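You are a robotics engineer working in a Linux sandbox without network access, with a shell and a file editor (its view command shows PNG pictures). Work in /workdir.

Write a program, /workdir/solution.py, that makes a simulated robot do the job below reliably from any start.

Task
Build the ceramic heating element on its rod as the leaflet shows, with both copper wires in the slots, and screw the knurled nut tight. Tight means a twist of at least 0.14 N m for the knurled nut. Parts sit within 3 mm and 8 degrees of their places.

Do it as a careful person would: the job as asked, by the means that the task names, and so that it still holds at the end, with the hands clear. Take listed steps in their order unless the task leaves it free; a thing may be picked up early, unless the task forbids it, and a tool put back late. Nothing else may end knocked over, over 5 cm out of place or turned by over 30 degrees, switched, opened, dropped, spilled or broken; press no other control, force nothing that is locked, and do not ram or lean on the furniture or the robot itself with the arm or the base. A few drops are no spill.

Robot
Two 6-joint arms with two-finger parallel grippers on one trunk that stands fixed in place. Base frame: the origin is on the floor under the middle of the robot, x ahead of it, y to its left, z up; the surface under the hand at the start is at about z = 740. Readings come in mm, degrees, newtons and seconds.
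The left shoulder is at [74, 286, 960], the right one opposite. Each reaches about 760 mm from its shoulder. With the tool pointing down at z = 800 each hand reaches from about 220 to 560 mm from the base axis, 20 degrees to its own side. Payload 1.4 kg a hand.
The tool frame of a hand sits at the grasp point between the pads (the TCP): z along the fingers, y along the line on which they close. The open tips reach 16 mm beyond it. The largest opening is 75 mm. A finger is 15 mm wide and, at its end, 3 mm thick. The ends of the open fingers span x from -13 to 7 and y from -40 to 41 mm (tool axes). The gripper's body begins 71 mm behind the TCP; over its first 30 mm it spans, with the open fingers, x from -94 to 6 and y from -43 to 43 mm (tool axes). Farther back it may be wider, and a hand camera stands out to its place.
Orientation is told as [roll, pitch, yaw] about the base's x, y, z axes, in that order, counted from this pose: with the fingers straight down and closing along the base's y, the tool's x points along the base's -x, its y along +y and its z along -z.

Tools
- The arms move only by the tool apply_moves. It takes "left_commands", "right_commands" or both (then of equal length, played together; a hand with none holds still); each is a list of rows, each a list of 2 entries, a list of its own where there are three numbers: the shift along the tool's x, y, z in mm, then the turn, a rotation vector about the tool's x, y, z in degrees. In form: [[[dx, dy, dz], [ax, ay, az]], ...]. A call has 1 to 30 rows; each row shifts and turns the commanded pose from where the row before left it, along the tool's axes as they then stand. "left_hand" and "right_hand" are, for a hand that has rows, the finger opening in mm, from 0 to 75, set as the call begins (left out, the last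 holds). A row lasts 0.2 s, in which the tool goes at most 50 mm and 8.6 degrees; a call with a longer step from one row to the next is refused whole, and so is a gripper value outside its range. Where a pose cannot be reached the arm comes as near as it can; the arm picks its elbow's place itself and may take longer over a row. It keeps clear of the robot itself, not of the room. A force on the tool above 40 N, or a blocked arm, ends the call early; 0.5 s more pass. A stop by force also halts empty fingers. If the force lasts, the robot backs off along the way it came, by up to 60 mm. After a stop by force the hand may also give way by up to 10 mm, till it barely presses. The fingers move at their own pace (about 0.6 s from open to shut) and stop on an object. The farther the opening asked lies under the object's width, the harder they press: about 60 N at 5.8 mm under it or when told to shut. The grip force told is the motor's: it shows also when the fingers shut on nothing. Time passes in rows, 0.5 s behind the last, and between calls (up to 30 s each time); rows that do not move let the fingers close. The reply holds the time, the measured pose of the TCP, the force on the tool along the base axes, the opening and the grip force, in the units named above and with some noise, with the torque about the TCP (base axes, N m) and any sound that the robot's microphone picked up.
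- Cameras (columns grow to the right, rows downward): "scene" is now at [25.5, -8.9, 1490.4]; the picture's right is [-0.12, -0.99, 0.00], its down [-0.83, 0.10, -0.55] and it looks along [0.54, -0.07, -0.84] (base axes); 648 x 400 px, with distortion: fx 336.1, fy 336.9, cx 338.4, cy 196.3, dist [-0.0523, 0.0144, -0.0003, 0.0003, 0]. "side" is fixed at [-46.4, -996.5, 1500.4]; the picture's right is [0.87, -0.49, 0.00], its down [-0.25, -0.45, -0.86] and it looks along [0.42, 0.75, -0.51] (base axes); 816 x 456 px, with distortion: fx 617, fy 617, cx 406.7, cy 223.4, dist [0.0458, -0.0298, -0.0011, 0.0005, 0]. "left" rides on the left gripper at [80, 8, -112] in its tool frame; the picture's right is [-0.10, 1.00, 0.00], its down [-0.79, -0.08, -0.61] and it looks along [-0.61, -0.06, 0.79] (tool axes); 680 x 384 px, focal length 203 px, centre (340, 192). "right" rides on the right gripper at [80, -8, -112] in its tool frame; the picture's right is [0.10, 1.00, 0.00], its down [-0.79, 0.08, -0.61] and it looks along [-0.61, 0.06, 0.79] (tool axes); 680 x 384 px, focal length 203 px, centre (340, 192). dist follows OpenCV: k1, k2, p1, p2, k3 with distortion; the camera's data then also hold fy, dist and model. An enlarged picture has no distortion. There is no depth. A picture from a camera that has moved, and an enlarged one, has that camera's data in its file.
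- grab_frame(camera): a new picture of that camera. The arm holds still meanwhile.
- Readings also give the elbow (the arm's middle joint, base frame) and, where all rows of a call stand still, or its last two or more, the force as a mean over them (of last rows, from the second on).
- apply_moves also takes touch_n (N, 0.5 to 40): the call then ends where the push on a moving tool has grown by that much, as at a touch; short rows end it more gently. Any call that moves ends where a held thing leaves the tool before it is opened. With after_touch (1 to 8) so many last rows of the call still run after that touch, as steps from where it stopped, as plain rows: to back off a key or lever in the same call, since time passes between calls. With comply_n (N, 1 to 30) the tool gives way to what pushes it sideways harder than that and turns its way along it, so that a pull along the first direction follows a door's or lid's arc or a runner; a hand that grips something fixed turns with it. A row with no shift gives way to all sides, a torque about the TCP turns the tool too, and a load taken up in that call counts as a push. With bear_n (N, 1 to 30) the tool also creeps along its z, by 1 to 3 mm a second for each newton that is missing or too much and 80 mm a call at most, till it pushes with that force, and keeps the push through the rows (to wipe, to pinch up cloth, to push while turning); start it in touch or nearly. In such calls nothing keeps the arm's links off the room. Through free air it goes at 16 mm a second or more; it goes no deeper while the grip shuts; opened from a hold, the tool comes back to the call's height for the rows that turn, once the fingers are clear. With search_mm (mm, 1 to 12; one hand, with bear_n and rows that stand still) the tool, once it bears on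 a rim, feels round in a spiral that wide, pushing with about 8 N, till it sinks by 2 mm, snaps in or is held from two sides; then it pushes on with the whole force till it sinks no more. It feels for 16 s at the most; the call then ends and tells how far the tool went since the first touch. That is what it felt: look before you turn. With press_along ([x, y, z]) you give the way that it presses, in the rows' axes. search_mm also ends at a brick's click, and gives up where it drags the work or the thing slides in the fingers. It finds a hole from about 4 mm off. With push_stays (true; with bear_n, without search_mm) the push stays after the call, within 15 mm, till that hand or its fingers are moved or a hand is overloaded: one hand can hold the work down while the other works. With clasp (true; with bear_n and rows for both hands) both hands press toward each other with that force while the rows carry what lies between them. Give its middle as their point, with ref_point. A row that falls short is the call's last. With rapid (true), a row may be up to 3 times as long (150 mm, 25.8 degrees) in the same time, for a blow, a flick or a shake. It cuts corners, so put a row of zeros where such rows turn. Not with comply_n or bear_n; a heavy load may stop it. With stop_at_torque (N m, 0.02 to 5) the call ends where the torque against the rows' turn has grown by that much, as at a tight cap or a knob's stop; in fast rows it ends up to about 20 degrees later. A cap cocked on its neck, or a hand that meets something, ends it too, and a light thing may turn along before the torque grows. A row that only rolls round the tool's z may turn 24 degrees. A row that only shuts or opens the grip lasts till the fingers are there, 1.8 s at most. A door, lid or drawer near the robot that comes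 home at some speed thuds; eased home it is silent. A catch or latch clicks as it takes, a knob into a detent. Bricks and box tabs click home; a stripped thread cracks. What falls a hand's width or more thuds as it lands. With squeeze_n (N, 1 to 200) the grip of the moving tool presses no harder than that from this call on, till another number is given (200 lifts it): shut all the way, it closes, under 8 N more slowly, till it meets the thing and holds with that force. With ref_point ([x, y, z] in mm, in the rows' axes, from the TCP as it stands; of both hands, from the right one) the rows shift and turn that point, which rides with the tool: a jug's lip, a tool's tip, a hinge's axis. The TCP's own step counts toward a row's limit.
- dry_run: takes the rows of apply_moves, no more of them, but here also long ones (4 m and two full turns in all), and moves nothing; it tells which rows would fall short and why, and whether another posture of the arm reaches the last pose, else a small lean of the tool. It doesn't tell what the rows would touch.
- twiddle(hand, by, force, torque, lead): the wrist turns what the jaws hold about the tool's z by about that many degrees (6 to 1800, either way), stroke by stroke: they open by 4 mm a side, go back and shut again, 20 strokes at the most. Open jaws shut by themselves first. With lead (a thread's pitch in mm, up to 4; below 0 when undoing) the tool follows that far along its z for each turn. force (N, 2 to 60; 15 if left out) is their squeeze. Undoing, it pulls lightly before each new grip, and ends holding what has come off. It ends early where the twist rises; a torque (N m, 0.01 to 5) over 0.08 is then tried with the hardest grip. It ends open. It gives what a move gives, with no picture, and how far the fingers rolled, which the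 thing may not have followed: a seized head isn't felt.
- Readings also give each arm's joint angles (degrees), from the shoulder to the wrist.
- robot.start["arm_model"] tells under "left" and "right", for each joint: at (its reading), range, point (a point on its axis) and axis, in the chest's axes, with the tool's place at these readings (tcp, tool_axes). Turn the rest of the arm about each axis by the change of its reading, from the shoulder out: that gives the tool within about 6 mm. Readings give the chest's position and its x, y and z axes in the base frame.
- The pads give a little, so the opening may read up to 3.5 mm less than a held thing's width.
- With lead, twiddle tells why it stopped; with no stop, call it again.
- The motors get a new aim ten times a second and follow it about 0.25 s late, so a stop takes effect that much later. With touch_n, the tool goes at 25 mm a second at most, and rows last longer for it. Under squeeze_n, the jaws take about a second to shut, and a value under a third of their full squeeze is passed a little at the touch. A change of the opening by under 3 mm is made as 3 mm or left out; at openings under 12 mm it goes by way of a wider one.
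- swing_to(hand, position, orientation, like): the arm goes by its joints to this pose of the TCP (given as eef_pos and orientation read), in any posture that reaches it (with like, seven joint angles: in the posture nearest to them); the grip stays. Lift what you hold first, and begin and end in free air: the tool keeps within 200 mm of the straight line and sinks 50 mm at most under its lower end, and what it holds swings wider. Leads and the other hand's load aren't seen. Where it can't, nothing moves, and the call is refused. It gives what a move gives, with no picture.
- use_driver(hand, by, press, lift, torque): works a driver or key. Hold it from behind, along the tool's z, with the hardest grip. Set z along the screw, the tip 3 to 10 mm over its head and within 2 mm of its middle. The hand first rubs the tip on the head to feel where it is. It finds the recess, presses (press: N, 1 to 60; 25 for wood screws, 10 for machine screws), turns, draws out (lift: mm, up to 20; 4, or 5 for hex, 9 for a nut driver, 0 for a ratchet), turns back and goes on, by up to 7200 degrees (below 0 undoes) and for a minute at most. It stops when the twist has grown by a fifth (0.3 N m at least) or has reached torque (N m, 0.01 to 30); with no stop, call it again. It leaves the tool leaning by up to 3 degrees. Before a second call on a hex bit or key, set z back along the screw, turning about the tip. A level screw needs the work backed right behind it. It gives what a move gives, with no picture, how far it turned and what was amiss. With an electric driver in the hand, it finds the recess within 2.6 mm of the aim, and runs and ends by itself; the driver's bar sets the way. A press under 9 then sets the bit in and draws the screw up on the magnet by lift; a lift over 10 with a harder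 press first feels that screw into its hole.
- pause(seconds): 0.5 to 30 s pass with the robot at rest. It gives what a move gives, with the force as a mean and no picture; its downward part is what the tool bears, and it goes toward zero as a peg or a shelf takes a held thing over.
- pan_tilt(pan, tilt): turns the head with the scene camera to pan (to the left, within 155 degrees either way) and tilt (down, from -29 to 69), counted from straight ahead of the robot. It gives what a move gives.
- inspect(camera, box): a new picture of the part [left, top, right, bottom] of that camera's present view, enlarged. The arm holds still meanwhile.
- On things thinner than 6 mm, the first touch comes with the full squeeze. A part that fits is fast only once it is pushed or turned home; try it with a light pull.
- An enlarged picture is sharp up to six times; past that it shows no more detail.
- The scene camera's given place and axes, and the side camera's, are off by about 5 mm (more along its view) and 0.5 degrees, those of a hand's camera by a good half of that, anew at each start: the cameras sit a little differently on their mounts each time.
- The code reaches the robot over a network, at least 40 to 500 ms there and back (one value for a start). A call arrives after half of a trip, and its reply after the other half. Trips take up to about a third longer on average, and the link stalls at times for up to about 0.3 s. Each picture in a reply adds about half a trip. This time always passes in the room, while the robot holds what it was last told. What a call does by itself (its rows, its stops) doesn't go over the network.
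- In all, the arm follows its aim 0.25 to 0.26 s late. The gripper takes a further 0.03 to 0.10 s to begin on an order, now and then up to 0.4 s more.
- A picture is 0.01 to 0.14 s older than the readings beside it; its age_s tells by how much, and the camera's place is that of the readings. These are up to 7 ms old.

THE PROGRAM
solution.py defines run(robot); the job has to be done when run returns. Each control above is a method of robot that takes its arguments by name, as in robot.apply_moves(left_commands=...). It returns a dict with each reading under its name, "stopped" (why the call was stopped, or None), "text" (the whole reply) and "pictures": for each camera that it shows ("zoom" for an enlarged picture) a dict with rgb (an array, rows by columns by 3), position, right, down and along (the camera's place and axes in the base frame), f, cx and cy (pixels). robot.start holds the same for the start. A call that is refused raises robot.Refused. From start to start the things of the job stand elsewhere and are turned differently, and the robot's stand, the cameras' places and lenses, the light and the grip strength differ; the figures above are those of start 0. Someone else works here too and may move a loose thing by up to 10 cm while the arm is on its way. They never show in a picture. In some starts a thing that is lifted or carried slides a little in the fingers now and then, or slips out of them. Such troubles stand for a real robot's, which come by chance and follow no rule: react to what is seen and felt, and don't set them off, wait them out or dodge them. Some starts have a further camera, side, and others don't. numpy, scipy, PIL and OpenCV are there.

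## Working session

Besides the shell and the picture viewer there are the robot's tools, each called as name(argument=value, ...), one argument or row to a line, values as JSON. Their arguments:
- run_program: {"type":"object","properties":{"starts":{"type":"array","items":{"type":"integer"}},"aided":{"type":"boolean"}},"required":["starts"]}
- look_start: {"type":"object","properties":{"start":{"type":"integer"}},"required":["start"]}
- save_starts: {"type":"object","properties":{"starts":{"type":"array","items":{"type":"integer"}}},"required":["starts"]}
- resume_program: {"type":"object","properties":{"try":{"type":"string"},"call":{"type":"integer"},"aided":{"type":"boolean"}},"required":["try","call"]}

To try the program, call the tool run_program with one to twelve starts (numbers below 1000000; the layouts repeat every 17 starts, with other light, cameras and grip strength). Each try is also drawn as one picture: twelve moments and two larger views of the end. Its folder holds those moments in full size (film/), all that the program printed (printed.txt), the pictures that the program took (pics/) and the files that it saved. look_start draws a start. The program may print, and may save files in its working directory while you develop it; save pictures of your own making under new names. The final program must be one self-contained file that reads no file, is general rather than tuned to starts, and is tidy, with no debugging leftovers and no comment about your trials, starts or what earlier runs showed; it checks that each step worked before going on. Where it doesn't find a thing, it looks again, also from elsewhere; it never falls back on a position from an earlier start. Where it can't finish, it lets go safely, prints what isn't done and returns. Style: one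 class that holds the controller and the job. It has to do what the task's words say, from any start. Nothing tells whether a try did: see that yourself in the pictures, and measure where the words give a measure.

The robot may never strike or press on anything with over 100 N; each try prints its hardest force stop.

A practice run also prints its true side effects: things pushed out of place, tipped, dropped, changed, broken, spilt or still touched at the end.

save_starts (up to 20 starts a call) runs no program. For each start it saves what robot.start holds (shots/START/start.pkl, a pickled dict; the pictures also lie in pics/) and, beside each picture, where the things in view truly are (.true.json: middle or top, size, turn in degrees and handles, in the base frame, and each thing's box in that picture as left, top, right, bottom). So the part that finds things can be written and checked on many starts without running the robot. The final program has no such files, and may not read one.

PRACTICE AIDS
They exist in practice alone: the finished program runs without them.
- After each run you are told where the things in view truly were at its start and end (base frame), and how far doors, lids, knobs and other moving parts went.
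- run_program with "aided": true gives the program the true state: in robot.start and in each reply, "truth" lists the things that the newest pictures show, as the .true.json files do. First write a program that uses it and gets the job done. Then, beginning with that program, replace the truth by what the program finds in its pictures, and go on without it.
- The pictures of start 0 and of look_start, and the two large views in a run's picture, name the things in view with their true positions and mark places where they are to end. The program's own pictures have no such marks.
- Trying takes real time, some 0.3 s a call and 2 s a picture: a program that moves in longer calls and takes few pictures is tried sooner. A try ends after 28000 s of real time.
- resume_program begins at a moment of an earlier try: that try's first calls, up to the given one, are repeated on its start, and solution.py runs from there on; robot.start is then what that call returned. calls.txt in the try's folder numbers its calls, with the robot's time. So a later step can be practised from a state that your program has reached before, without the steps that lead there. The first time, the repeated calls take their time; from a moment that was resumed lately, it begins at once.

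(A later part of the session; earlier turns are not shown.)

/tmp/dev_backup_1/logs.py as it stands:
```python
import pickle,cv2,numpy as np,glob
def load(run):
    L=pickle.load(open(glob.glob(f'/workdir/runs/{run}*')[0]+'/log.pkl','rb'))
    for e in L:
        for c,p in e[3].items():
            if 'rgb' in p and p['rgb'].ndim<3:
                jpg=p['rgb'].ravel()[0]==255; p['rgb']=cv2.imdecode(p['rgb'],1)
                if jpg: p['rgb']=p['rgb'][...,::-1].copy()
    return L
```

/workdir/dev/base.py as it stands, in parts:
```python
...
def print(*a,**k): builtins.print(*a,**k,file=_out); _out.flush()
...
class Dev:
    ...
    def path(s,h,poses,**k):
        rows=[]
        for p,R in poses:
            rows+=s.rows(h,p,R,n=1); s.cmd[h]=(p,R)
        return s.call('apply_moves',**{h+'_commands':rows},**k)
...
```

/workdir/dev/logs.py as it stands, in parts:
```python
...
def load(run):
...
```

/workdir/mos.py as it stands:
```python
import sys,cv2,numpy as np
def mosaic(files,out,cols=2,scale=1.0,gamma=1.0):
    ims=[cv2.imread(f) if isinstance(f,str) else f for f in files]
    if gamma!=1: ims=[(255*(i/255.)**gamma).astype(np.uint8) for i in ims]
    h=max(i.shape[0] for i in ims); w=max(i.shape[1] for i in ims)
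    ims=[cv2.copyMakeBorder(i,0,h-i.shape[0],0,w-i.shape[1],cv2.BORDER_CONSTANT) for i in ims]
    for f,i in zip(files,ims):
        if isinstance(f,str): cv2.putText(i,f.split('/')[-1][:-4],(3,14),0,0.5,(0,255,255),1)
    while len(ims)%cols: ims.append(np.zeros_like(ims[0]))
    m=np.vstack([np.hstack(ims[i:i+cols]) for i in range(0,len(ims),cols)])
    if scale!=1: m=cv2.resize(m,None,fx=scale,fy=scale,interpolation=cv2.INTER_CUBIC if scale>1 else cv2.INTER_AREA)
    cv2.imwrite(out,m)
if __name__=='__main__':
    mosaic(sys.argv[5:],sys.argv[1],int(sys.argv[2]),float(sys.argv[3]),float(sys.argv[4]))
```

```bash
cd /workdir && cat dev/logs.py dev/fake.py; cat > dev/t48.py <<'E'
import sys; sys.path.insert(0,'dev')
from lib import *
import pickle
ims=[]
for run in sys.argv[1:]:
    L=pickle.load(open(f'runs/{run}/log.pkl','rb'))
    ov=[i for i,e in enumerate(L) if e[0]=='inspect' and e[1]['camera']=='scene' and e[1]['box'][3]-e[1]['box'][1]>200]
    print(run,ov)
    for i in ov[1:3]:
        ims.append(cv2.imdecode(L[i][3]['zoom']['rgb'],1))
mosaic(ims,'pics/ov.png',2,1.3,0.8)
E
python3 dev/t48.py 026_start13 026_start14 026_start15
```

```text
import pickle,cv2,numpy as np,glob
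def load(run):
    L=pickle.load(open(sorted(glob.glob(f'/workdir/runs/{run}*'))[0]+'/log.pkl','rb'))
    for e in L:
        for c,p in e[3].items():
            if 'rgb' in p and p['rgb'].ndim<3:
                jpg=p['rgb'].ravel()[0]==255; p['rgb']=cv2.imdecode(p['rgb'],1)
                if jpg: p['rgb']=p['rgb'][...,::-1].copy()
    return L
from lib import *
class Fake:
    """serves scene zooms from the tiles of run 019"""
    def __init__(s,n):
        L=load(f'019_start{n}' if n in OLD else f'022_start{n}'); s.start=dict(L[0][2],pictures=L[0][3]); s.n=0
        s.g=[e for e in L if e[0]=='grab_frame'][0]; s.p=p=s.g[3]['scene']; s.truth=s.g[2]['truth']
        s.F=F=p['f']*6; W,H=648*6,400*6; s.c=np.array([p['cx'],p['cy']])*6
        K=np.array([[p['f'],0,p['cx']-.5],[0,p['fy'],p['cy']-.5],[0,0,1]]); K2=np.array([[F,0,s.c[0]-.5],[0,F,s.c[1]-.5],[0,0,1]])
        im=cv2.remap(p['rgb'],*cv2.initUndistortRectifyMap(K,p['dist'],None,K2,(W,H),cv2.CV_32FC1),cv2.INTER_LINEAR).astype(np.float32); base=im.copy()
        for e in L:
            if e[0]!='inspect': continue
            q=e[3]['zoom']; k=F/q['f']; M=np.array([[k,0,s.c[0]-.5-k*(q['cx']-.5)],[0,k,s.c[1]-.5-k*(q['cy']-.5)]])
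            w=cv2.warpAffine(q['rgb'],M,(W,H),flags=cv2.INTER_CUBIC); m=cv2.warpAffine(np.ones(q['rgb'].shape[:2],np.float32),M,(W,H))>.999
            im[m]=w[m]*(base[m].mean()/w[m].mean())
        s.im=np.clip(im,0,255).astype(np.uint8)
    def grab_frame(s,camera): return dict(s.g[2],pictures={'scene':s.p})
    def pan_tilt(s,**k): return dict(s.g[2],pictures={})
    def inspect(s,camera,box):
        s.n+=1; b=np.round(np.array(box)*6).astype(int); k=648/(b[2]-b[0])
        im=cv2.resize(s.im[b[1]:b[3],b[0]:b[2]],None,fx=k,fy=k,interpolation=cv2.INTER_AREA)
        return dict(pictures={'zoom':dict(s.p,rgb=im,f=s.F*k,cx=(s.c[0]-b[0])*k,cy=(s.c[1]-b[1])*k)})
OLD=(17,18,26,27,28,32,33,22); STARTS=OLD+(0,16,36,37,38,40,41,42,46,47)
026_start13 [5, 6, 74, 190, 278, 298, 329, 353, 372, 401, 419, 439]
026_start14 [5, 6, 165, 256, 283, 310, 332, 360, 387, 414, 441]
026_start15 [5, 6, 230, 248, 265, 277, 297, 308, 319, 330]
```

View /workdir/pics/ov.png

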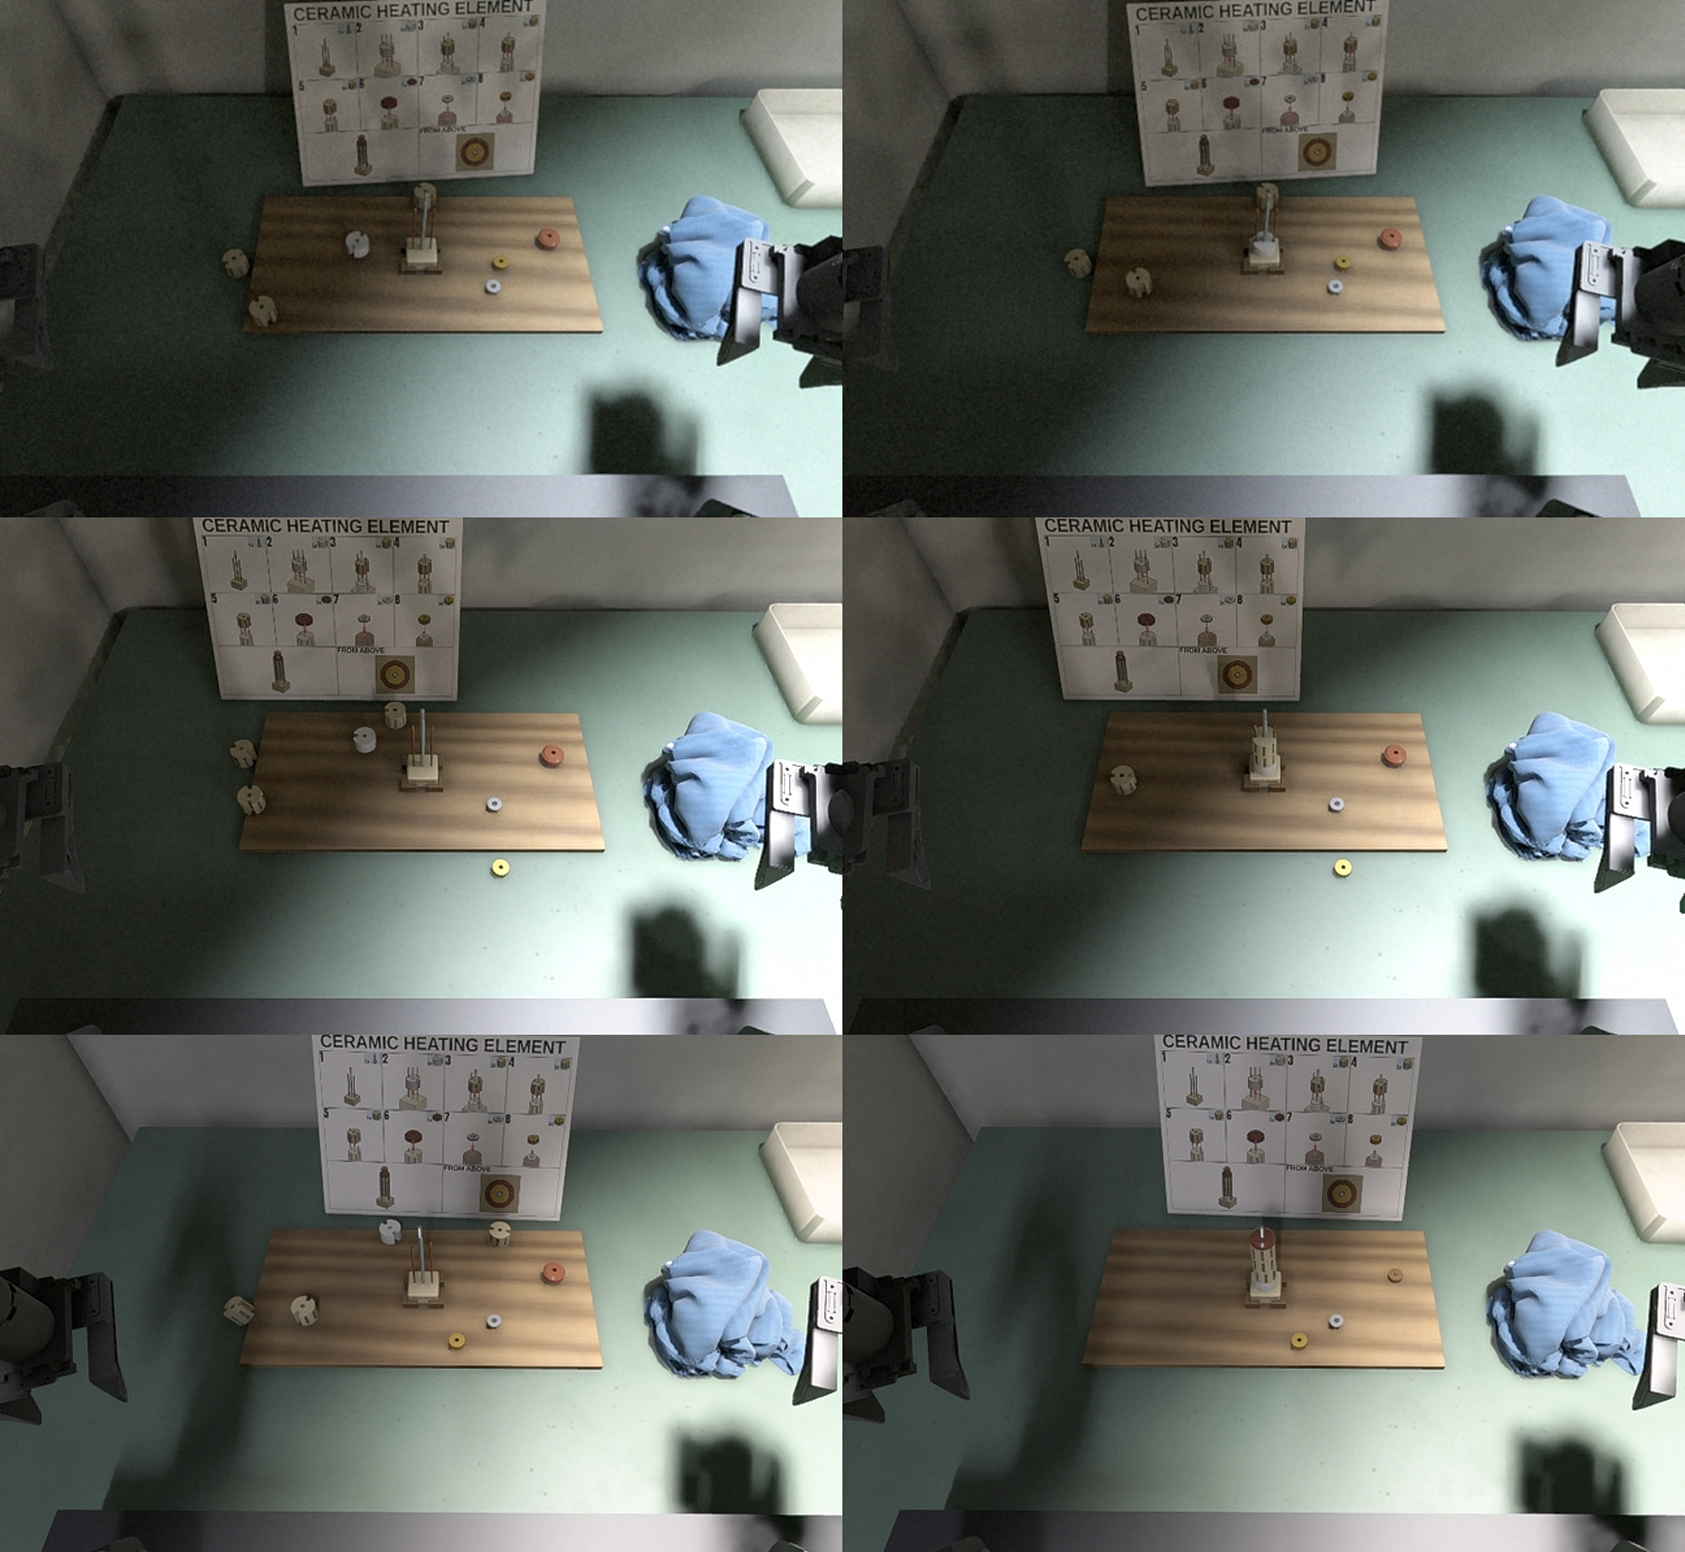

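```bash
cd /workdir && ls runs/026_start15/*fither* runs/026_start0/*fither* | head -30; python3 mos.py pics/m1.png 3 0.8 1 runs/026_start13/v0078_fither.jpg runs/026_start13/v0192_fither.jpg runs/026_start13/v0285_fither.jpg runs/026_start15/v0231_fither.jpg runs/026_start15/v0232_fither.jpg runs/026_start0/v0050_fither.jpg; for s in 9 12; do echo "=== $s"; grep -E 'Setback|PLAN|ENTER|TWIST|ALIGN|SEAT|SURVEY|STEP|!!|Trace|Error|built|Not done|SET DOWN' runs/026_start$s/out.txt | cut -c1-200; done
```

```text
runs/026_start0/v0007_fither.jpg
runs/026_start0/v0050_fither.jpg
runs/026_start0/v0073_fither.jpg
runs/026_start0/v0133_fither.jpg
runs/026_start0/v0271_fither.jpg
runs/026_start0/v0356_fither.jpg
runs/026_start0/v0376_fither.jpg
runs/026_start0/v0399_fither.jpg
runs/026_start0/v0415_fither.jpg
runs/026_start0/v0436_fither.jpg
runs/026_start0/v0457_fither.jpg
runs/026_start0/v0475_fither.jpg
runs/026_start0/v0496_fither.jpg
runs/026_start15/v0007_fither.jpg
runs/026_start15/v0231_fither.jpg
runs/026_start15/v0232_fither.jpg
runs/026_start15/v0249_fither.jpg
runs/026_start15/v0266_fither.jpg
runs/026_start15/v0267_fither.jpg
runs/026_start15/v0269_fither.jpg
runs/026_start15/v0278_fither.jpg
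runs/026_start15/v0298_fither.jpg
runs/026_start15/v0299_fither.jpg
runs/026_start15/v0301_fither.jpg
runs/026_start15/v0309_fither.jpg
runs/026_start15/v0310_fither.jpg
runs/026_start15/v0312_fither.jpg
runs/026_start15/v0320_fither.jpg
runs/026_start15/v0321_fither.jpg
runs/026_start15/v0323_fither.jpg
=== 9
[11 4s] SURVEY [('sher', 450, -68, 763), (' nut', 451, -236, 753), ('disc', 538, -168, 767), ('bbin', 393, 131, 766), ('acer', 407, 195, 763), ('bbin', 610, -71, 766), ('bbin', 627, 29, 766)]
[13 24s] ALIGN left [-14.3  -8.7   4.3] [-14.3  -8.7   4.3]
[16 32s] ALIGN right [-25.6   4.8  15.5] [-25.6   4.8  15.5]
[16 32s] STEP 0 0
[17 32s] PLAN cold spacer [407. 195. 763.] left direct yaw -75 lean 46 cost 0.0 [ 3.  0. 10.] 4.6
[41 78s] ENTER cold spacer True [  0.3  -1.2 -10. ]
[50 89s] ALIGN left [-2.4 -2.  -1.6] [-16.6 -10.7   2.7]
[52 94s] SEAT cold spacer 0.55 off 3.4 [3.  1.3 1.1 0.1 1.  1.8] [(520, 50, 789, -88, 0)] [(520, 50, 833, -90, 0)]
[52 94s] STEP 1 0
[53 94s] PLAN wound bobbin [393. 131. 766.] left direct yaw -24 lean 46 cost 0.0 [ 3. -0. 10.] 2.5
Setback: the wound bobbin is not where it was
[60 106s] SEAT wound bobbin 0.22 off 24.4 [ 19.8  -2.7  13.9  -2.7  -5.9 103.8] [(419, 41, 766, 96, 0)] [(520, 50, 833, -90, 0)]
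[60 106s] STEP 1 1
[67 106s] SURVEY [('bbin', 410, 34, 766), ('sher', 449, -68, 763), (' nut', 451, -236, 753), ('disc', 538, -168, 767), ('bbin', 610, -71, 766), ('bbin', 627, 29, 766)]
[68 106s] PLAN wound bobbin [410.  34. 766.] left direct yaw -23 lean 46 cost 0.0 [ 3.  0. 10.] 2.8
[91 157s] ENTER wound bobbin True [-0.3  0.  -8.1]
[99 169s] ALIGN left [ 0.1  0.6 -0.4] [-16.5 -10.1   2.3]
[101 172s] SEAT wound bobbin 0.67 off 3.0 [ 3.1  1.   0.5 -0.   0.1 -0.6] [(519, 50, 814, 90, 0)] [(520, 50, 833, -90, 0)]
[101 172s] STEP 2 0
[102 172s] PLAN wound bobbin [610. -71. 766.] right direct yaw 9 lean 42 cost 0.5 [ 3.  0. 10.] 3.5
[125 215s] ENTER wound bobbin True [-0.   1.  -4.3]
[132 226s] ALIGN right [ 2.5 -2.3 -4.3] [-23.1   2.5  11.2]
[134 230s] SEAT wound bobbin 0.61 off 2.5 [ 2.   0.4  1.4 -0.5  1.8 -1.1] [(519, 49, 842, 89, 0)] [(520, 50, 833, -90, 0)]
[134 230s] STEP 3 0
[135 230s] PLAN wound bobbin [627.  29. 766.] right direct yaw 41 lean 50 cost 3.8 [ 4.  0. 12.] 1.3
Setback: the wound bobbin is out of reach
[144 246s] SEAT wound bobbin 0.48 off 14.5 [-10.9   0.   -9.5   1.3   2.9   0.8] [(519, 49, 842, 89, 0)] [(520, 50, 833, -90, 0)]
[144 246s] STEP 3 1
[151 246s] SURVEY [('sher', 450, -68, 763), (' nut', 451, -236, 753), ('disc', 538, -168, 767), ('bbin', 627, 29, 766)]
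[152 246s] PLAN wound bobbin [627.  29. 766.] left REGRASP yaw -42 lean 46 cost 7.0 [ 3. -0. 10.] 3.1
[165 289s] SET DOWN
[176 306s] SEAT wound bobbin 0.49 off 14.5 [-10.9   0.   -9.5   1.3   2.8   0.7] [(519, 49, 842, 89, 0)] [(520, 50, 833, -90, 0)]
[176 306s] STEP 3 2
[184 306s] SURVEY [('bbin', 476, 263, 766), ('sher', 450, -68, 763), (' nut', 451, -236, 753), ('disc', 538, -168, 767)]
[185 306s] PLAN wound bobbin [476. 263. 766.] left direct yaw 32 lean 46 cost 0.0 [ 3. -0. 10.] 1.2
[210 360s] ENTER wound bobbin True [ 1.2 -0.4 -7.9]
[217 368s] ALIGN left [-0.1 -1.2 -1.1] [-16.7 -11.4   1.2]
[219 372s] SEAT wound bobbin 0.65 off 3.2 [ 3.1  1.6  0.7 -0.3  1.  -1. ] [(520, 50, 870, 90, 0)] [(520, 50, 833, -90, 0)]
[219 372s] STEP 4 0
[220 372s] PLAN end disc [ 538. -168.  767.] right direct yaw 20 lean 46 cost 0.0 [ 3. -0. 10.] 1.1
[245 417s] ENTER end disc True [  0.    0.2 -11.5]
[249 421s] ALIGN right [-0.6 -2.5 -0.1] [-23.7   0.1  11.2]
[251 425s] SEAT end disc 0.61 off 3.4 [ 3.   0.3  1.7 -0.5  0.3 -0. ] [(520, 49, 890, -79, 0)] [(520, 50, 833, -90, 0)]
[251 425s] STEP 5 0
[252 425s] PLAN thick washer [450. -68. 763.] right direct yaw 17 lean 46 cost 1.0 [ 3.  0. 10.] 1.2
[274 462s] ENTER thick washer True [-0.8  0.7 -9.4]
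[276 465s] ALIGN right [ 0.9 -1.7 -0.1] [-22.8  -1.6  11. ]
[278 469s] SEAT thick washer 0.72 off 4.0 [ 3.   1.4  2.2 -0.5 -5.   0.1] [(520, 50, 898, -60, 0)] [(520, 50, 833, -90, 0)]
[278 469s] STEP 6 0
[279 469s] PLAN knurled nut [ 451. -236.  753.] right direct yaw -9 lean 24 cost 1.2 [ 5.  0. 13.] 1.2
  !! stopped 319 apply_moves stopped in row 14 (right hand): the held thing left the tool; the commanded pose is now the measured one
  !! sound 319 heard: thud
Setback: stopped in row 14 (right hand): the held thing left the tool; the commanded pose is now the measured one
[324 596s] SEAT knurled nut 0.06 off 8.0 [-6.2 -0.3 -5.1 -1.5  6.5 -0. ] [(511, 10, 764, -70, 90)] [(520, 50, 833, -90, 0)]
[324 596s] STEP 6 1
[366 612s] SURVEY [(' nut', 475, -17, 765)]
[367 612s] PLAN knurled nut [475. -17. 765.] right REGRASP yaw 99 lean 46 cost 9.6 [ 3. -0. 13.] 2.0
[407 736s] SET DOWN
  !! stopped 408 apply_moves stopped in row 16 (right hand): the held thing left the tool; the commanded pose is now the measured one
  !! sound 408 heard: thud
Setback: stopped in row 16 (right hand): the held thing left the tool; the commanded pose is now the measured one
[413 748s] SEAT knurled nut 0.06 off 7.7 [-5.8  1.3 -4.8  2.9  5.6  0. ] [(570, -120, 759, -49, 180)] [(520, 51, 833, -90, 0)]
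[413 748s] STEP 6 2
[418 748s] SURVEY [(' nut', 556, -127, 759)]
[419 748s] PLAN knurled nut [ 556. -127.  759.] right direct yaw 73 lean 46 cost 0.5 [ 5.  0. 13.] 1.2
[422 756s] PLAN knurled nut [ 545. -118.  759.] left REGRASP yaw -27 lean 50 cost 29.7 [ 4.  0. 13.] 2.9
[436 793s] SET DOWN
[448 811s] SEAT knurled nut 0.06 off 7.6 [-5.8  1.2 -4.8  2.3  5.8  0.1] [(480, 277, 764, -4, 90)] [(520, 51, 833, -90, 0)]
[448 811s] STEP 6 3
[454 811s] SURVEY [(' nut', 471, 266, 765)]
[455 811s] PLAN knurled nut [471. 266. 765.] left REGRASP yaw 87 lean 46 cost 9.8 [ 3.  0. 13.] 3.4
[466 837s] SET DOWN
[477 852s] SEAT knurled nut 0.06 off 7.6 [-5.8  1.2 -4.8  2.9  5.7  0.1] [(484, 275, 759, -49, 0)] [(520, 51, 833, -90, 0)]
[477 852s] STEP 6 4
[484 852s] SURVEY [(' nut', 476, 265, 759)]
[485 852s] PLAN knurled nut [476. 265. 759.] left direct yaw -21 lean 46 cost 0.5 [ 5.  0. 13.] 0.8
[512 907s] ENTER knurled nut True [ 1.4 -0.6 -8. ]
[514 910s] ALIGN left [-0.8  0.1  0.3] [-17.4 -11.2   1.5]
[516 913s] SEAT knurled nut 0.81 off 5.6 [ 4.2  1.9  3.2 -0.8  1.   0.1] [(520, 50, 914, -87, 0)] [(520, 50, 833, -90, 0)]
[516 913s] STEP 7 0
[671 1170s] TWIST 0.04 friction 0.04 [0.02, 0.04, 0.04, 0.02, 0.07, 0.05, 0.0, 0.02, 0.08, 0.05, 0.02, 0.05, 0.03, 0.08, 0.05, 0.02, 0.06, 0.07, 0.06, 0.06, 0.03, 0.03, 0.04, 0.01, 0.01]
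[700 1200s] TWIST 0.07 friction 0.04 [-0.01, 0.01, 0.02, 0.03, 0.01, 0.05, 0.04, 0.08, 0.03, 0.02, 0.08, 0.03, 0.03, 0.03, 0.07, 0.02, 0.04, 0.11, 0.02, 0.03, 0.02, 0.04, 0.02, 0.02, 0.02]
[729 1230s] TWIST 0.35 friction 0.04 [0.0, 0.03, 0.04, 0.05, 0.03, 0.03, 0.05, 0.03, 0.05, 0.04, 0.05, 0.06, 0.03, 0.0, 0.03, 0.05, 0.09, 0.05, 0.07, 0.15, 0.22, 0.23, 0.22, 0.28, 0.39]
[734 1237s] SEAT knurled nut 0.8 off 1.8 [ 1.3  1.   0.7 -0.9  1.6  0. ] [(520, 50, 908, -28, 0)] [(520, 50, 833, -91, 0)]
The element is built and its nut is tight.
=== 12
[19 5s] SURVEY [('sher', 462, -5, 763), ('bbin', 414, 203, 766), (' nut', 447, -133, 759), ('acer', 617, -142, 763), ('bbin', 510, 420, 754), ('bbin', 524, 351, 766), ('disc', 554, -106, 767)]
[21 32s] ALIGN left [ 1.9 17.4 -9.7] [ 1.9 17.4 -9.7]
[24 41s] ALIGN right [ 3.3 -3.9 -6.1] [ 3.3 -3.9 -6.1]
[24 41s] STEP 0 0
[25 41s] PLAN cold spacer [ 617. -142.  763.] right direct yaw -44 lean 46 cost 4.4 [ 3.  0. 10.] 3.2
[55 108s] ENTER cold spacer True [-0.9  0.3 -5.4]
[63 120s] ALIGN right [-0.4  3.6 -1. ] [ 2.9 -0.2 -7.1]
[65 124s] SEAT cold spacer 0.57 off 3.3 [ 2.4 -1.   2.  -1.5 -0.8 -1.9] [(520, 99, 789, -91, 0)] [(520, 100, 833, -90, 0)]
[65 124s] STEP 1 0
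[66 124s] PLAN wound bobbin [524. 351. 766.] left direct yaw 70 lean 46 cost 0.0 [ 3. -0. 10.] 3.1
[90 172s] ENTER wound bobbin True [-0.1 -1.5 -7.6]
[98 184s] ALIGN left [ 0.2 -3.3 -0.2] [ 2.1 14.2 -9.9]
[100 188s] SEAT wound bobbin 0.62 off 4.0 [ 2.5  0.2  3.4 -0.5 -0.1 -2.2] [(520, 100, 814, 89, 0)] [(520, 100, 833, -90, 0)]
[100 188s] STEP 2 0
[101 188s] PLAN wound bobbin [414. 203. 766.] left direct yaw -18 lean 46 cost 0.0 [ 3.  0. 10.] 6.6
[125 238s] ENTER wound bobbin True [-0.6 -1.  -8.5]
[132 248s] ALIGN left [ 0.3 -0.7 -0.5] [  2.4  13.4 -10.4]
[134 251s] SEAT wound bobbin 0.58 off 3.6 [ 2.  -0.6  3.2 -0.6 -0.  -1. ] [(520, 99, 842, 90, 0)] [(520, 100, 833, -90, 0)]
[134 251s] STEP 3 0
[135 251s] PLAN wound bobbin [510. 420. 754.] left direct yaw 79 lean 42 cost 0.5 [ 3.  0. 10.] 4.7
Setback: the wound bobbin is not where it was
[143 265s] SEAT wound bobbin 0.56 off 14.2 [-10.2  -2.9  -9.6  -0.2   1.1  -0.1] [(520, 99, 842, 90, 0)] [(520, 100, 833, -90, 0)]
[143 265s] STEP 3 1
[157 265s] SURVEY [('bbin', 451, 449, 754), ('sher', 462, -5, 763), (' nut', 447, -133, 759), ('disc', 554, -107, 767)]
[158 265s] PLAN wound bobbin [451. 449. 754.] left direct yaw 91 lean 46 cost 4.7 [ 4. -0. 12.] 1.3
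[182 328s] ENTER wound bobbin True [ 0.1 -1.6 -8.5]
[188 336s] ALIGN left [-0.4 -0.1  0.2] [  2.   13.4 -10.2]
[190 340s] SEAT wound bobbin 0.65 off 3.9 [ 2.3 -0.5  3.2 -0.1 -2.1 -0.3] [(519, 99, 870, -90, 0)] [(520, 100, 833, -90, 0)]
[190 340s] STEP 4 0
[191 340s] PLAN end disc [ 554. -107.  767.] left direct yaw -28 lean 46 cost 0.2 [ 3.  0. 10.] 0.8
[214 386s] ENTER end disc True [-1.5 -3.  -9.6]
[218 392s] ALIGN left [-1.   0.1  0.5] [ 1.  13.5 -9.7]
[220 395s] SEAT end disc 0.54 off 3.7 [ 2.   0.1  3.3  0.3 -0.9 -0. ] [(520, 100, 890, -87, 0)] [(520, 100, 833, -90, 0)]
[220 395s] STEP 5 0
[221 395s] PLAN thick washer [462.  -5. 763.] left direct yaw -15 lean 46 cost 1.0 [ 3.  0. 10.] 1.6
[247 452s] ENTER thick washer True [-1.1  0.2 -8.9]
[249 456s] ALIGN left [ 1.2 -0.9 -0.5] [  2.2  12.5 -10.3]
[251 459s] SEAT thick washer 0.69 off 4.4 [ 3.2  0.8  3.   0.7 -5.1  0. ] [(520, 100, 898, -108, 0)] [(520, 100, 833, -90, 0)]
[251 459s] STEP 6 0
[252 459s] PLAN knurled nut [ 447. -133.  759.] left direct yaw -7 lean 46 cost 0.5 [ 5.  0. 13.] 1.0
  !! stopped 270 apply_moves stopped in row 6 (left hand): the held thing left the tool; the commanded pose is now the measured one
  !! sound 270 heard: thud
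Setback: stopped in row 6 (left hand): the held thing left the tool; the commanded pose is now the measured one
[275 512s] SEAT knurled nut 0.06 off 7.7 [-5.7 -1.  -5.  -3.2  5.9 -0. ] [(408, -113, 759, 124, 180)] [(520, 100, 833, -90, 0)]
[275 512s] STEP 6 1
[281 512s] SURVEY [(' nut', 406, -109, 762)]
[282 512s] PLAN knurled nut [ 406. -109.  762.] left direct yaw -21 lean 34 cost 0.4 [ 4. -0. 11.] 1.1
Setback: the knurled nut is not where it was
[289 530s] SEAT knurled nut 0.05 off 7.6 [-5.7 -0.8 -4.9 -2.5  5.7  0.1] [(408, -113, 759, 124, 180)] [(520, 100, 833, -90, 0)]
[289 530s] STEP 6 2
[295 530s] SURVEY [(' nut', 409, -110, 759)]
[296 530s] PLAN knurled nut [ 409. -110.  759.] right REGRASP yaw 23 lean 50 cost 28.0 [ 4.  0. 13.] 7.3
[311 543s] PLAN knurled nut [ 410. -107.  759.] right direct yaw -37 lean 50 cost 4.2 [ 4.  0. 11.] 4.1
[346 628s] ENTER knurled nut True [ -1.6  -2.8 -12.5]
[348 631s] ALIGN right [-0.8  1.9  0.1] [ 2.1  1.7 -7. ]
[350 636s] SEAT knurled nut 0.74 off 3.4 [ 2.7  0.3  2.1 -0.1 -0.5 -0. ] [(520, 100, 914, -177, 180)] [(520, 100, 833, -91, 0)]
[350 636s] STEP 7 0
[408 732s] TWIST 0.01 friction 0.06 [0.01, 0.01, 0.03, 0.05, 0.05, 0.07, 0.03, 0.06, 0.06, 0.05, 0.04, 0.06, 0.05, 0.01, 0.06, 0.01, 0.03, 0.0, 0.05, 0.03, 0.03, 0.04, 0.04, 0.01, 0.04]
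[437 768s] TWIST 0.04 friction 0.06 [-0.01, 0.04, 0.0, 0.01, 0.01, 0.04, 0.04, 0.06, 0.06, 0.07, 0.02, 0.03, 0.05, 0.04, 0.04, 0.04, 0.02, 0.0, 0.05, 0.03, 0.06, 0.06, 0.05, 0.1, 0.05]
[466 802s] TWIST 0.02 friction 0.06 [-0.02, 0.07, 0.08, 0.08, 0.04, 0.06, 0.06, 0.01, 0.04, 0.06, 0.0, 0.04, 0.04, 0.04, 0.03, 0.02, 0.03, 0.06, 0.05, 0.08, 0.02, 0.02, 0.05, 0.04, 0.06]
[495 837s] TWIST 0.01 friction 0.06 [-0.02, 0.04, 0.01, 0.03, 0.04, 0.06, 0.07, 0.05, 0.05, 0.05, 0.03, 0.06, 0.03, 0.03, 0.03, 0.06, 0.05, 0.05, 0.03, 0.03, 0.05, 0.06, 0.05, 0.05, 0.01]
[524 872s] TWIST 0.01 friction 0.06 [-0.01, 0.06, 0.04, 0.06, 0.03, 0.07, 0.02, 0.06, 0.04, 0.06, 0.04, 0.04, 0.05, 0.04, 0.03, 0.05, 0.05, 0.01, 0.03, 0.04, 0.03, 0.04, 0.05, 0.02, 0.02]
[553 906s] TWIST 0.03 friction 0.06 [-0.01, 0.01, 0.03, 0.02, 0.07, 0.06, 0.05, 0.03, 0.04, 0.04, 0.03, 0.02, 0.04, 0.03, 0.04, 0.04, -0.02, 0.04, 0.03, 0.02, 0.03, -0.02, 0.09, 0.06, 0.03]
[582 941s] TWIST 0.04 friction 0.06 [-0.07, 0.02, 0.08, 0.05, 0.1, 0.04, 0.0, 0.04, 0.05, 0.06, 0.06, 0.05, 0.07, 0.01, 0.03, 0.04, 0.01, 0.01, 0.02, 0.03, 0.03, 0.04, 0.06, 0.06, 0.03]
[611 976s] TWIST 0.02 friction 0.06 [-0.01, 0.03, 0.08, 0.05, 0.06, 0.04, 0.08, 0.08, 0.05, -0.02, 0.06, 0.02, 0.05, 0.04, -0.02, 0.05, 0.04, 0.03, 0.08, 0.05, 0.05, 0.02, 0.03, 0.05, 0.02]
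[640 1011s] TWIST 0.03 friction 0.06 [-0.02, 0.06, 0.04, 0.05, 0.03, 0.07, 0.03, 0.04, 0.02, 0.09, 0.08, 0.03, 0.07, 0.07, 0.05, 0.03, 0.03, 0.02, 0.07, 0.03, 0.04, 0.07, 0.04, 0.03, 0.05]
[669 1046s] TWIST 0.02 friction 0.06 [-0.07, 0.0, 0.06, 0.05, 0.05, 0.08, 0.01, 0.03, 0.06, 0.03, 0.0, 0.04, 0.04, 0.07, -0.02, 0.02, 0.03, 0.01, 0.06, 0.0, 0.06, 0.03, 0.02, 0.06, 0.03]
[698 1081s] TWIST 0.03 friction 0.06 [0.01, 0.03, 0.04, 0.06, 0.05, 0.05, 0.04, 0.04, 0.04, 0.05, 0.09, 0.01, 0.07, 0.06, 0.02, 0.04, 0.04, 0.05, 0.04, 0.08, 0.05, 0.04, 0.03, 0.06, 0.03]
[727 1116s] TWIST 0.04 friction 0.06 [-0.02, 0.05, 0.06, 0.06, 0.08, 0.07, 0.02, 0.02, 0.1, 0.08, 0.05, 0.04, 0.04, 0.05, 0.07, 0.04, 0.02, 0.04, 0.07, 0.06, 0.05, 0.01, 0.07, 0.03, 0.02]
[756 1151s] TWIST 0.02 friction 0.06 [-0.01, 0.02, 0.08, 0.05, 0.07, 0.06, 0.06, 0.01, 0.05, 0.04, 0.07, 0.04, 0.06, 0.05, 0.03, 0.05, 0.02, 0.05, 0.03, 0.06, 0.06, 0.02, 0.07, 0.06, 0.05]
[785 1185s] TWIST 0.01 friction 0.06 [0.01, 0.03, 0.07, 0.06, 0.06, 0.03, 0.06, 0.07, 0.01, 0.02, 0.04, 0.03, 0.03, 0.03, 0.03, 0.02, 0.05, 0.06, 0.06, 0.01, 0.04, 0.05, 0.07, 0.06, 0.03]
[814 1220s] TWIST 0.03 friction 0.06 [-0.03, -0.01, 0.06, 0.03, 0.07, 0.09, -0.01, 0.09, 0.03, 0.04, 0.03, 0.07, 0.04, 0.05, 0.06, 0.04, 0.07, 0.02, 0.04, 0.0, 0.07, 0.07, 0.01, 0.07, 0.05]
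[843 1255s] TWIST 0.03 friction 0.06 [-0.02, 0.01, 0.03, 0.07, 0.06, 0.09, 0.02, 0.04, 0.05, 0.05, 0.06, 0.08, 0.04, 0.09, 0.06, 0.06, 0.04, 0.06, 0.02, 0.0, 0.04, 0.04, 0.07, 0.04, 0.05]
[872 1290s] TWIST 0.01 friction 0.06 [-0.01, -0.01, 0.04, 0.06, 0.03, 0.07, 0.04, 0.05, 0.05, 0.03, 0.06, 0.05, 0.03, 0.03, 0.01, 0.02, 0.04, 0.06, 0.06, 0.01, 0.07, 0.04, 0.04, 0.01, 0.07]
Setback: the knurled nut is not where it was
[882 1305s] SEAT knurled nut 0.71 off 1.8 [ 0.9 -1.6 -0.   0.4  0.4 -0.1] [(521, 98, 908, 62, 180)] [(521, 98, 833, -90, 0)]
[882 1305s] STEP 7 1
Setback: the right hand fell short
[888 1319s] SEAT knurled nut 0.7 off 1.8 [ 0.8 -1.7  0.1 -0.1  0.1 -0.1] [(521, 98, 908, 62, 180)] [(521, 98, 833, -90, 0)]
[888 1319s] STEP 7 2
[921 1366s] TWIST 0.05 friction 0.03 [0.0, 0.07, 0.04, 0.05, 0.07, 0.04, 0.05, 0.05, 0.08, 0.04, 0.06, 0.05, 0.02, 0.06, 0.07, 0.04, 0.03, 0.04, 0.05, 0.0, 0.07, 0.05, 0.05, 0.03, 0.03]
[950 1401s] TWIST 0.22 friction 0.03 [-0.06, -0.03, 0.03, 0.06, 0.06, 0.08, 0.01, 0.05, 0.05, 0.06, 0.04, 0.04, 0.08, 0.03, 0.05, 0.04, 0.04, 0.03, 0.02, 0.09, 0.11, 0.1, 0.06, 0.18, 0.25]
[962 1421s] TWIST 0.42 friction 0.03 [0.04, 0.2, 0.25, 0.3, 0.3, 0.45]
Setback: the knurled nut is not where it was
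[970 1432s] SEAT knurled nut 0.68 off 1.5 [ 0.2 -1.5  0.  -0.   0.3 -0.1] [(521, 99, 908, -124, 180)] [(521, 99, 833, -91, 0)]
[970 1432s] STEP 7 3
Setback: the right hand fell short
[976 1446s] SEAT knurled nut 0.67 off 1.4 [ 0.3 -1.4 -0.1  0.4  0.3 -0.1] [(521, 99, 908, -124, 180)] [(521, 99, 833, -91, 0)]
[976 1446s] STEP 7 4
[992 1481s] TWIST 0.36 friction 0.02 [-0.02, 0.13, -0.01, 0.07, 0.38]
[997 1488s] SEAT knurled nut 0.71 off 1.5 [ 0.4 -1.4 -0.1  0.7  0.3 -0.1] [(521, 99, 908, -124, 180)] [(521, 99, 833, -91, 0)]
The element is built and its nut is tight.
```

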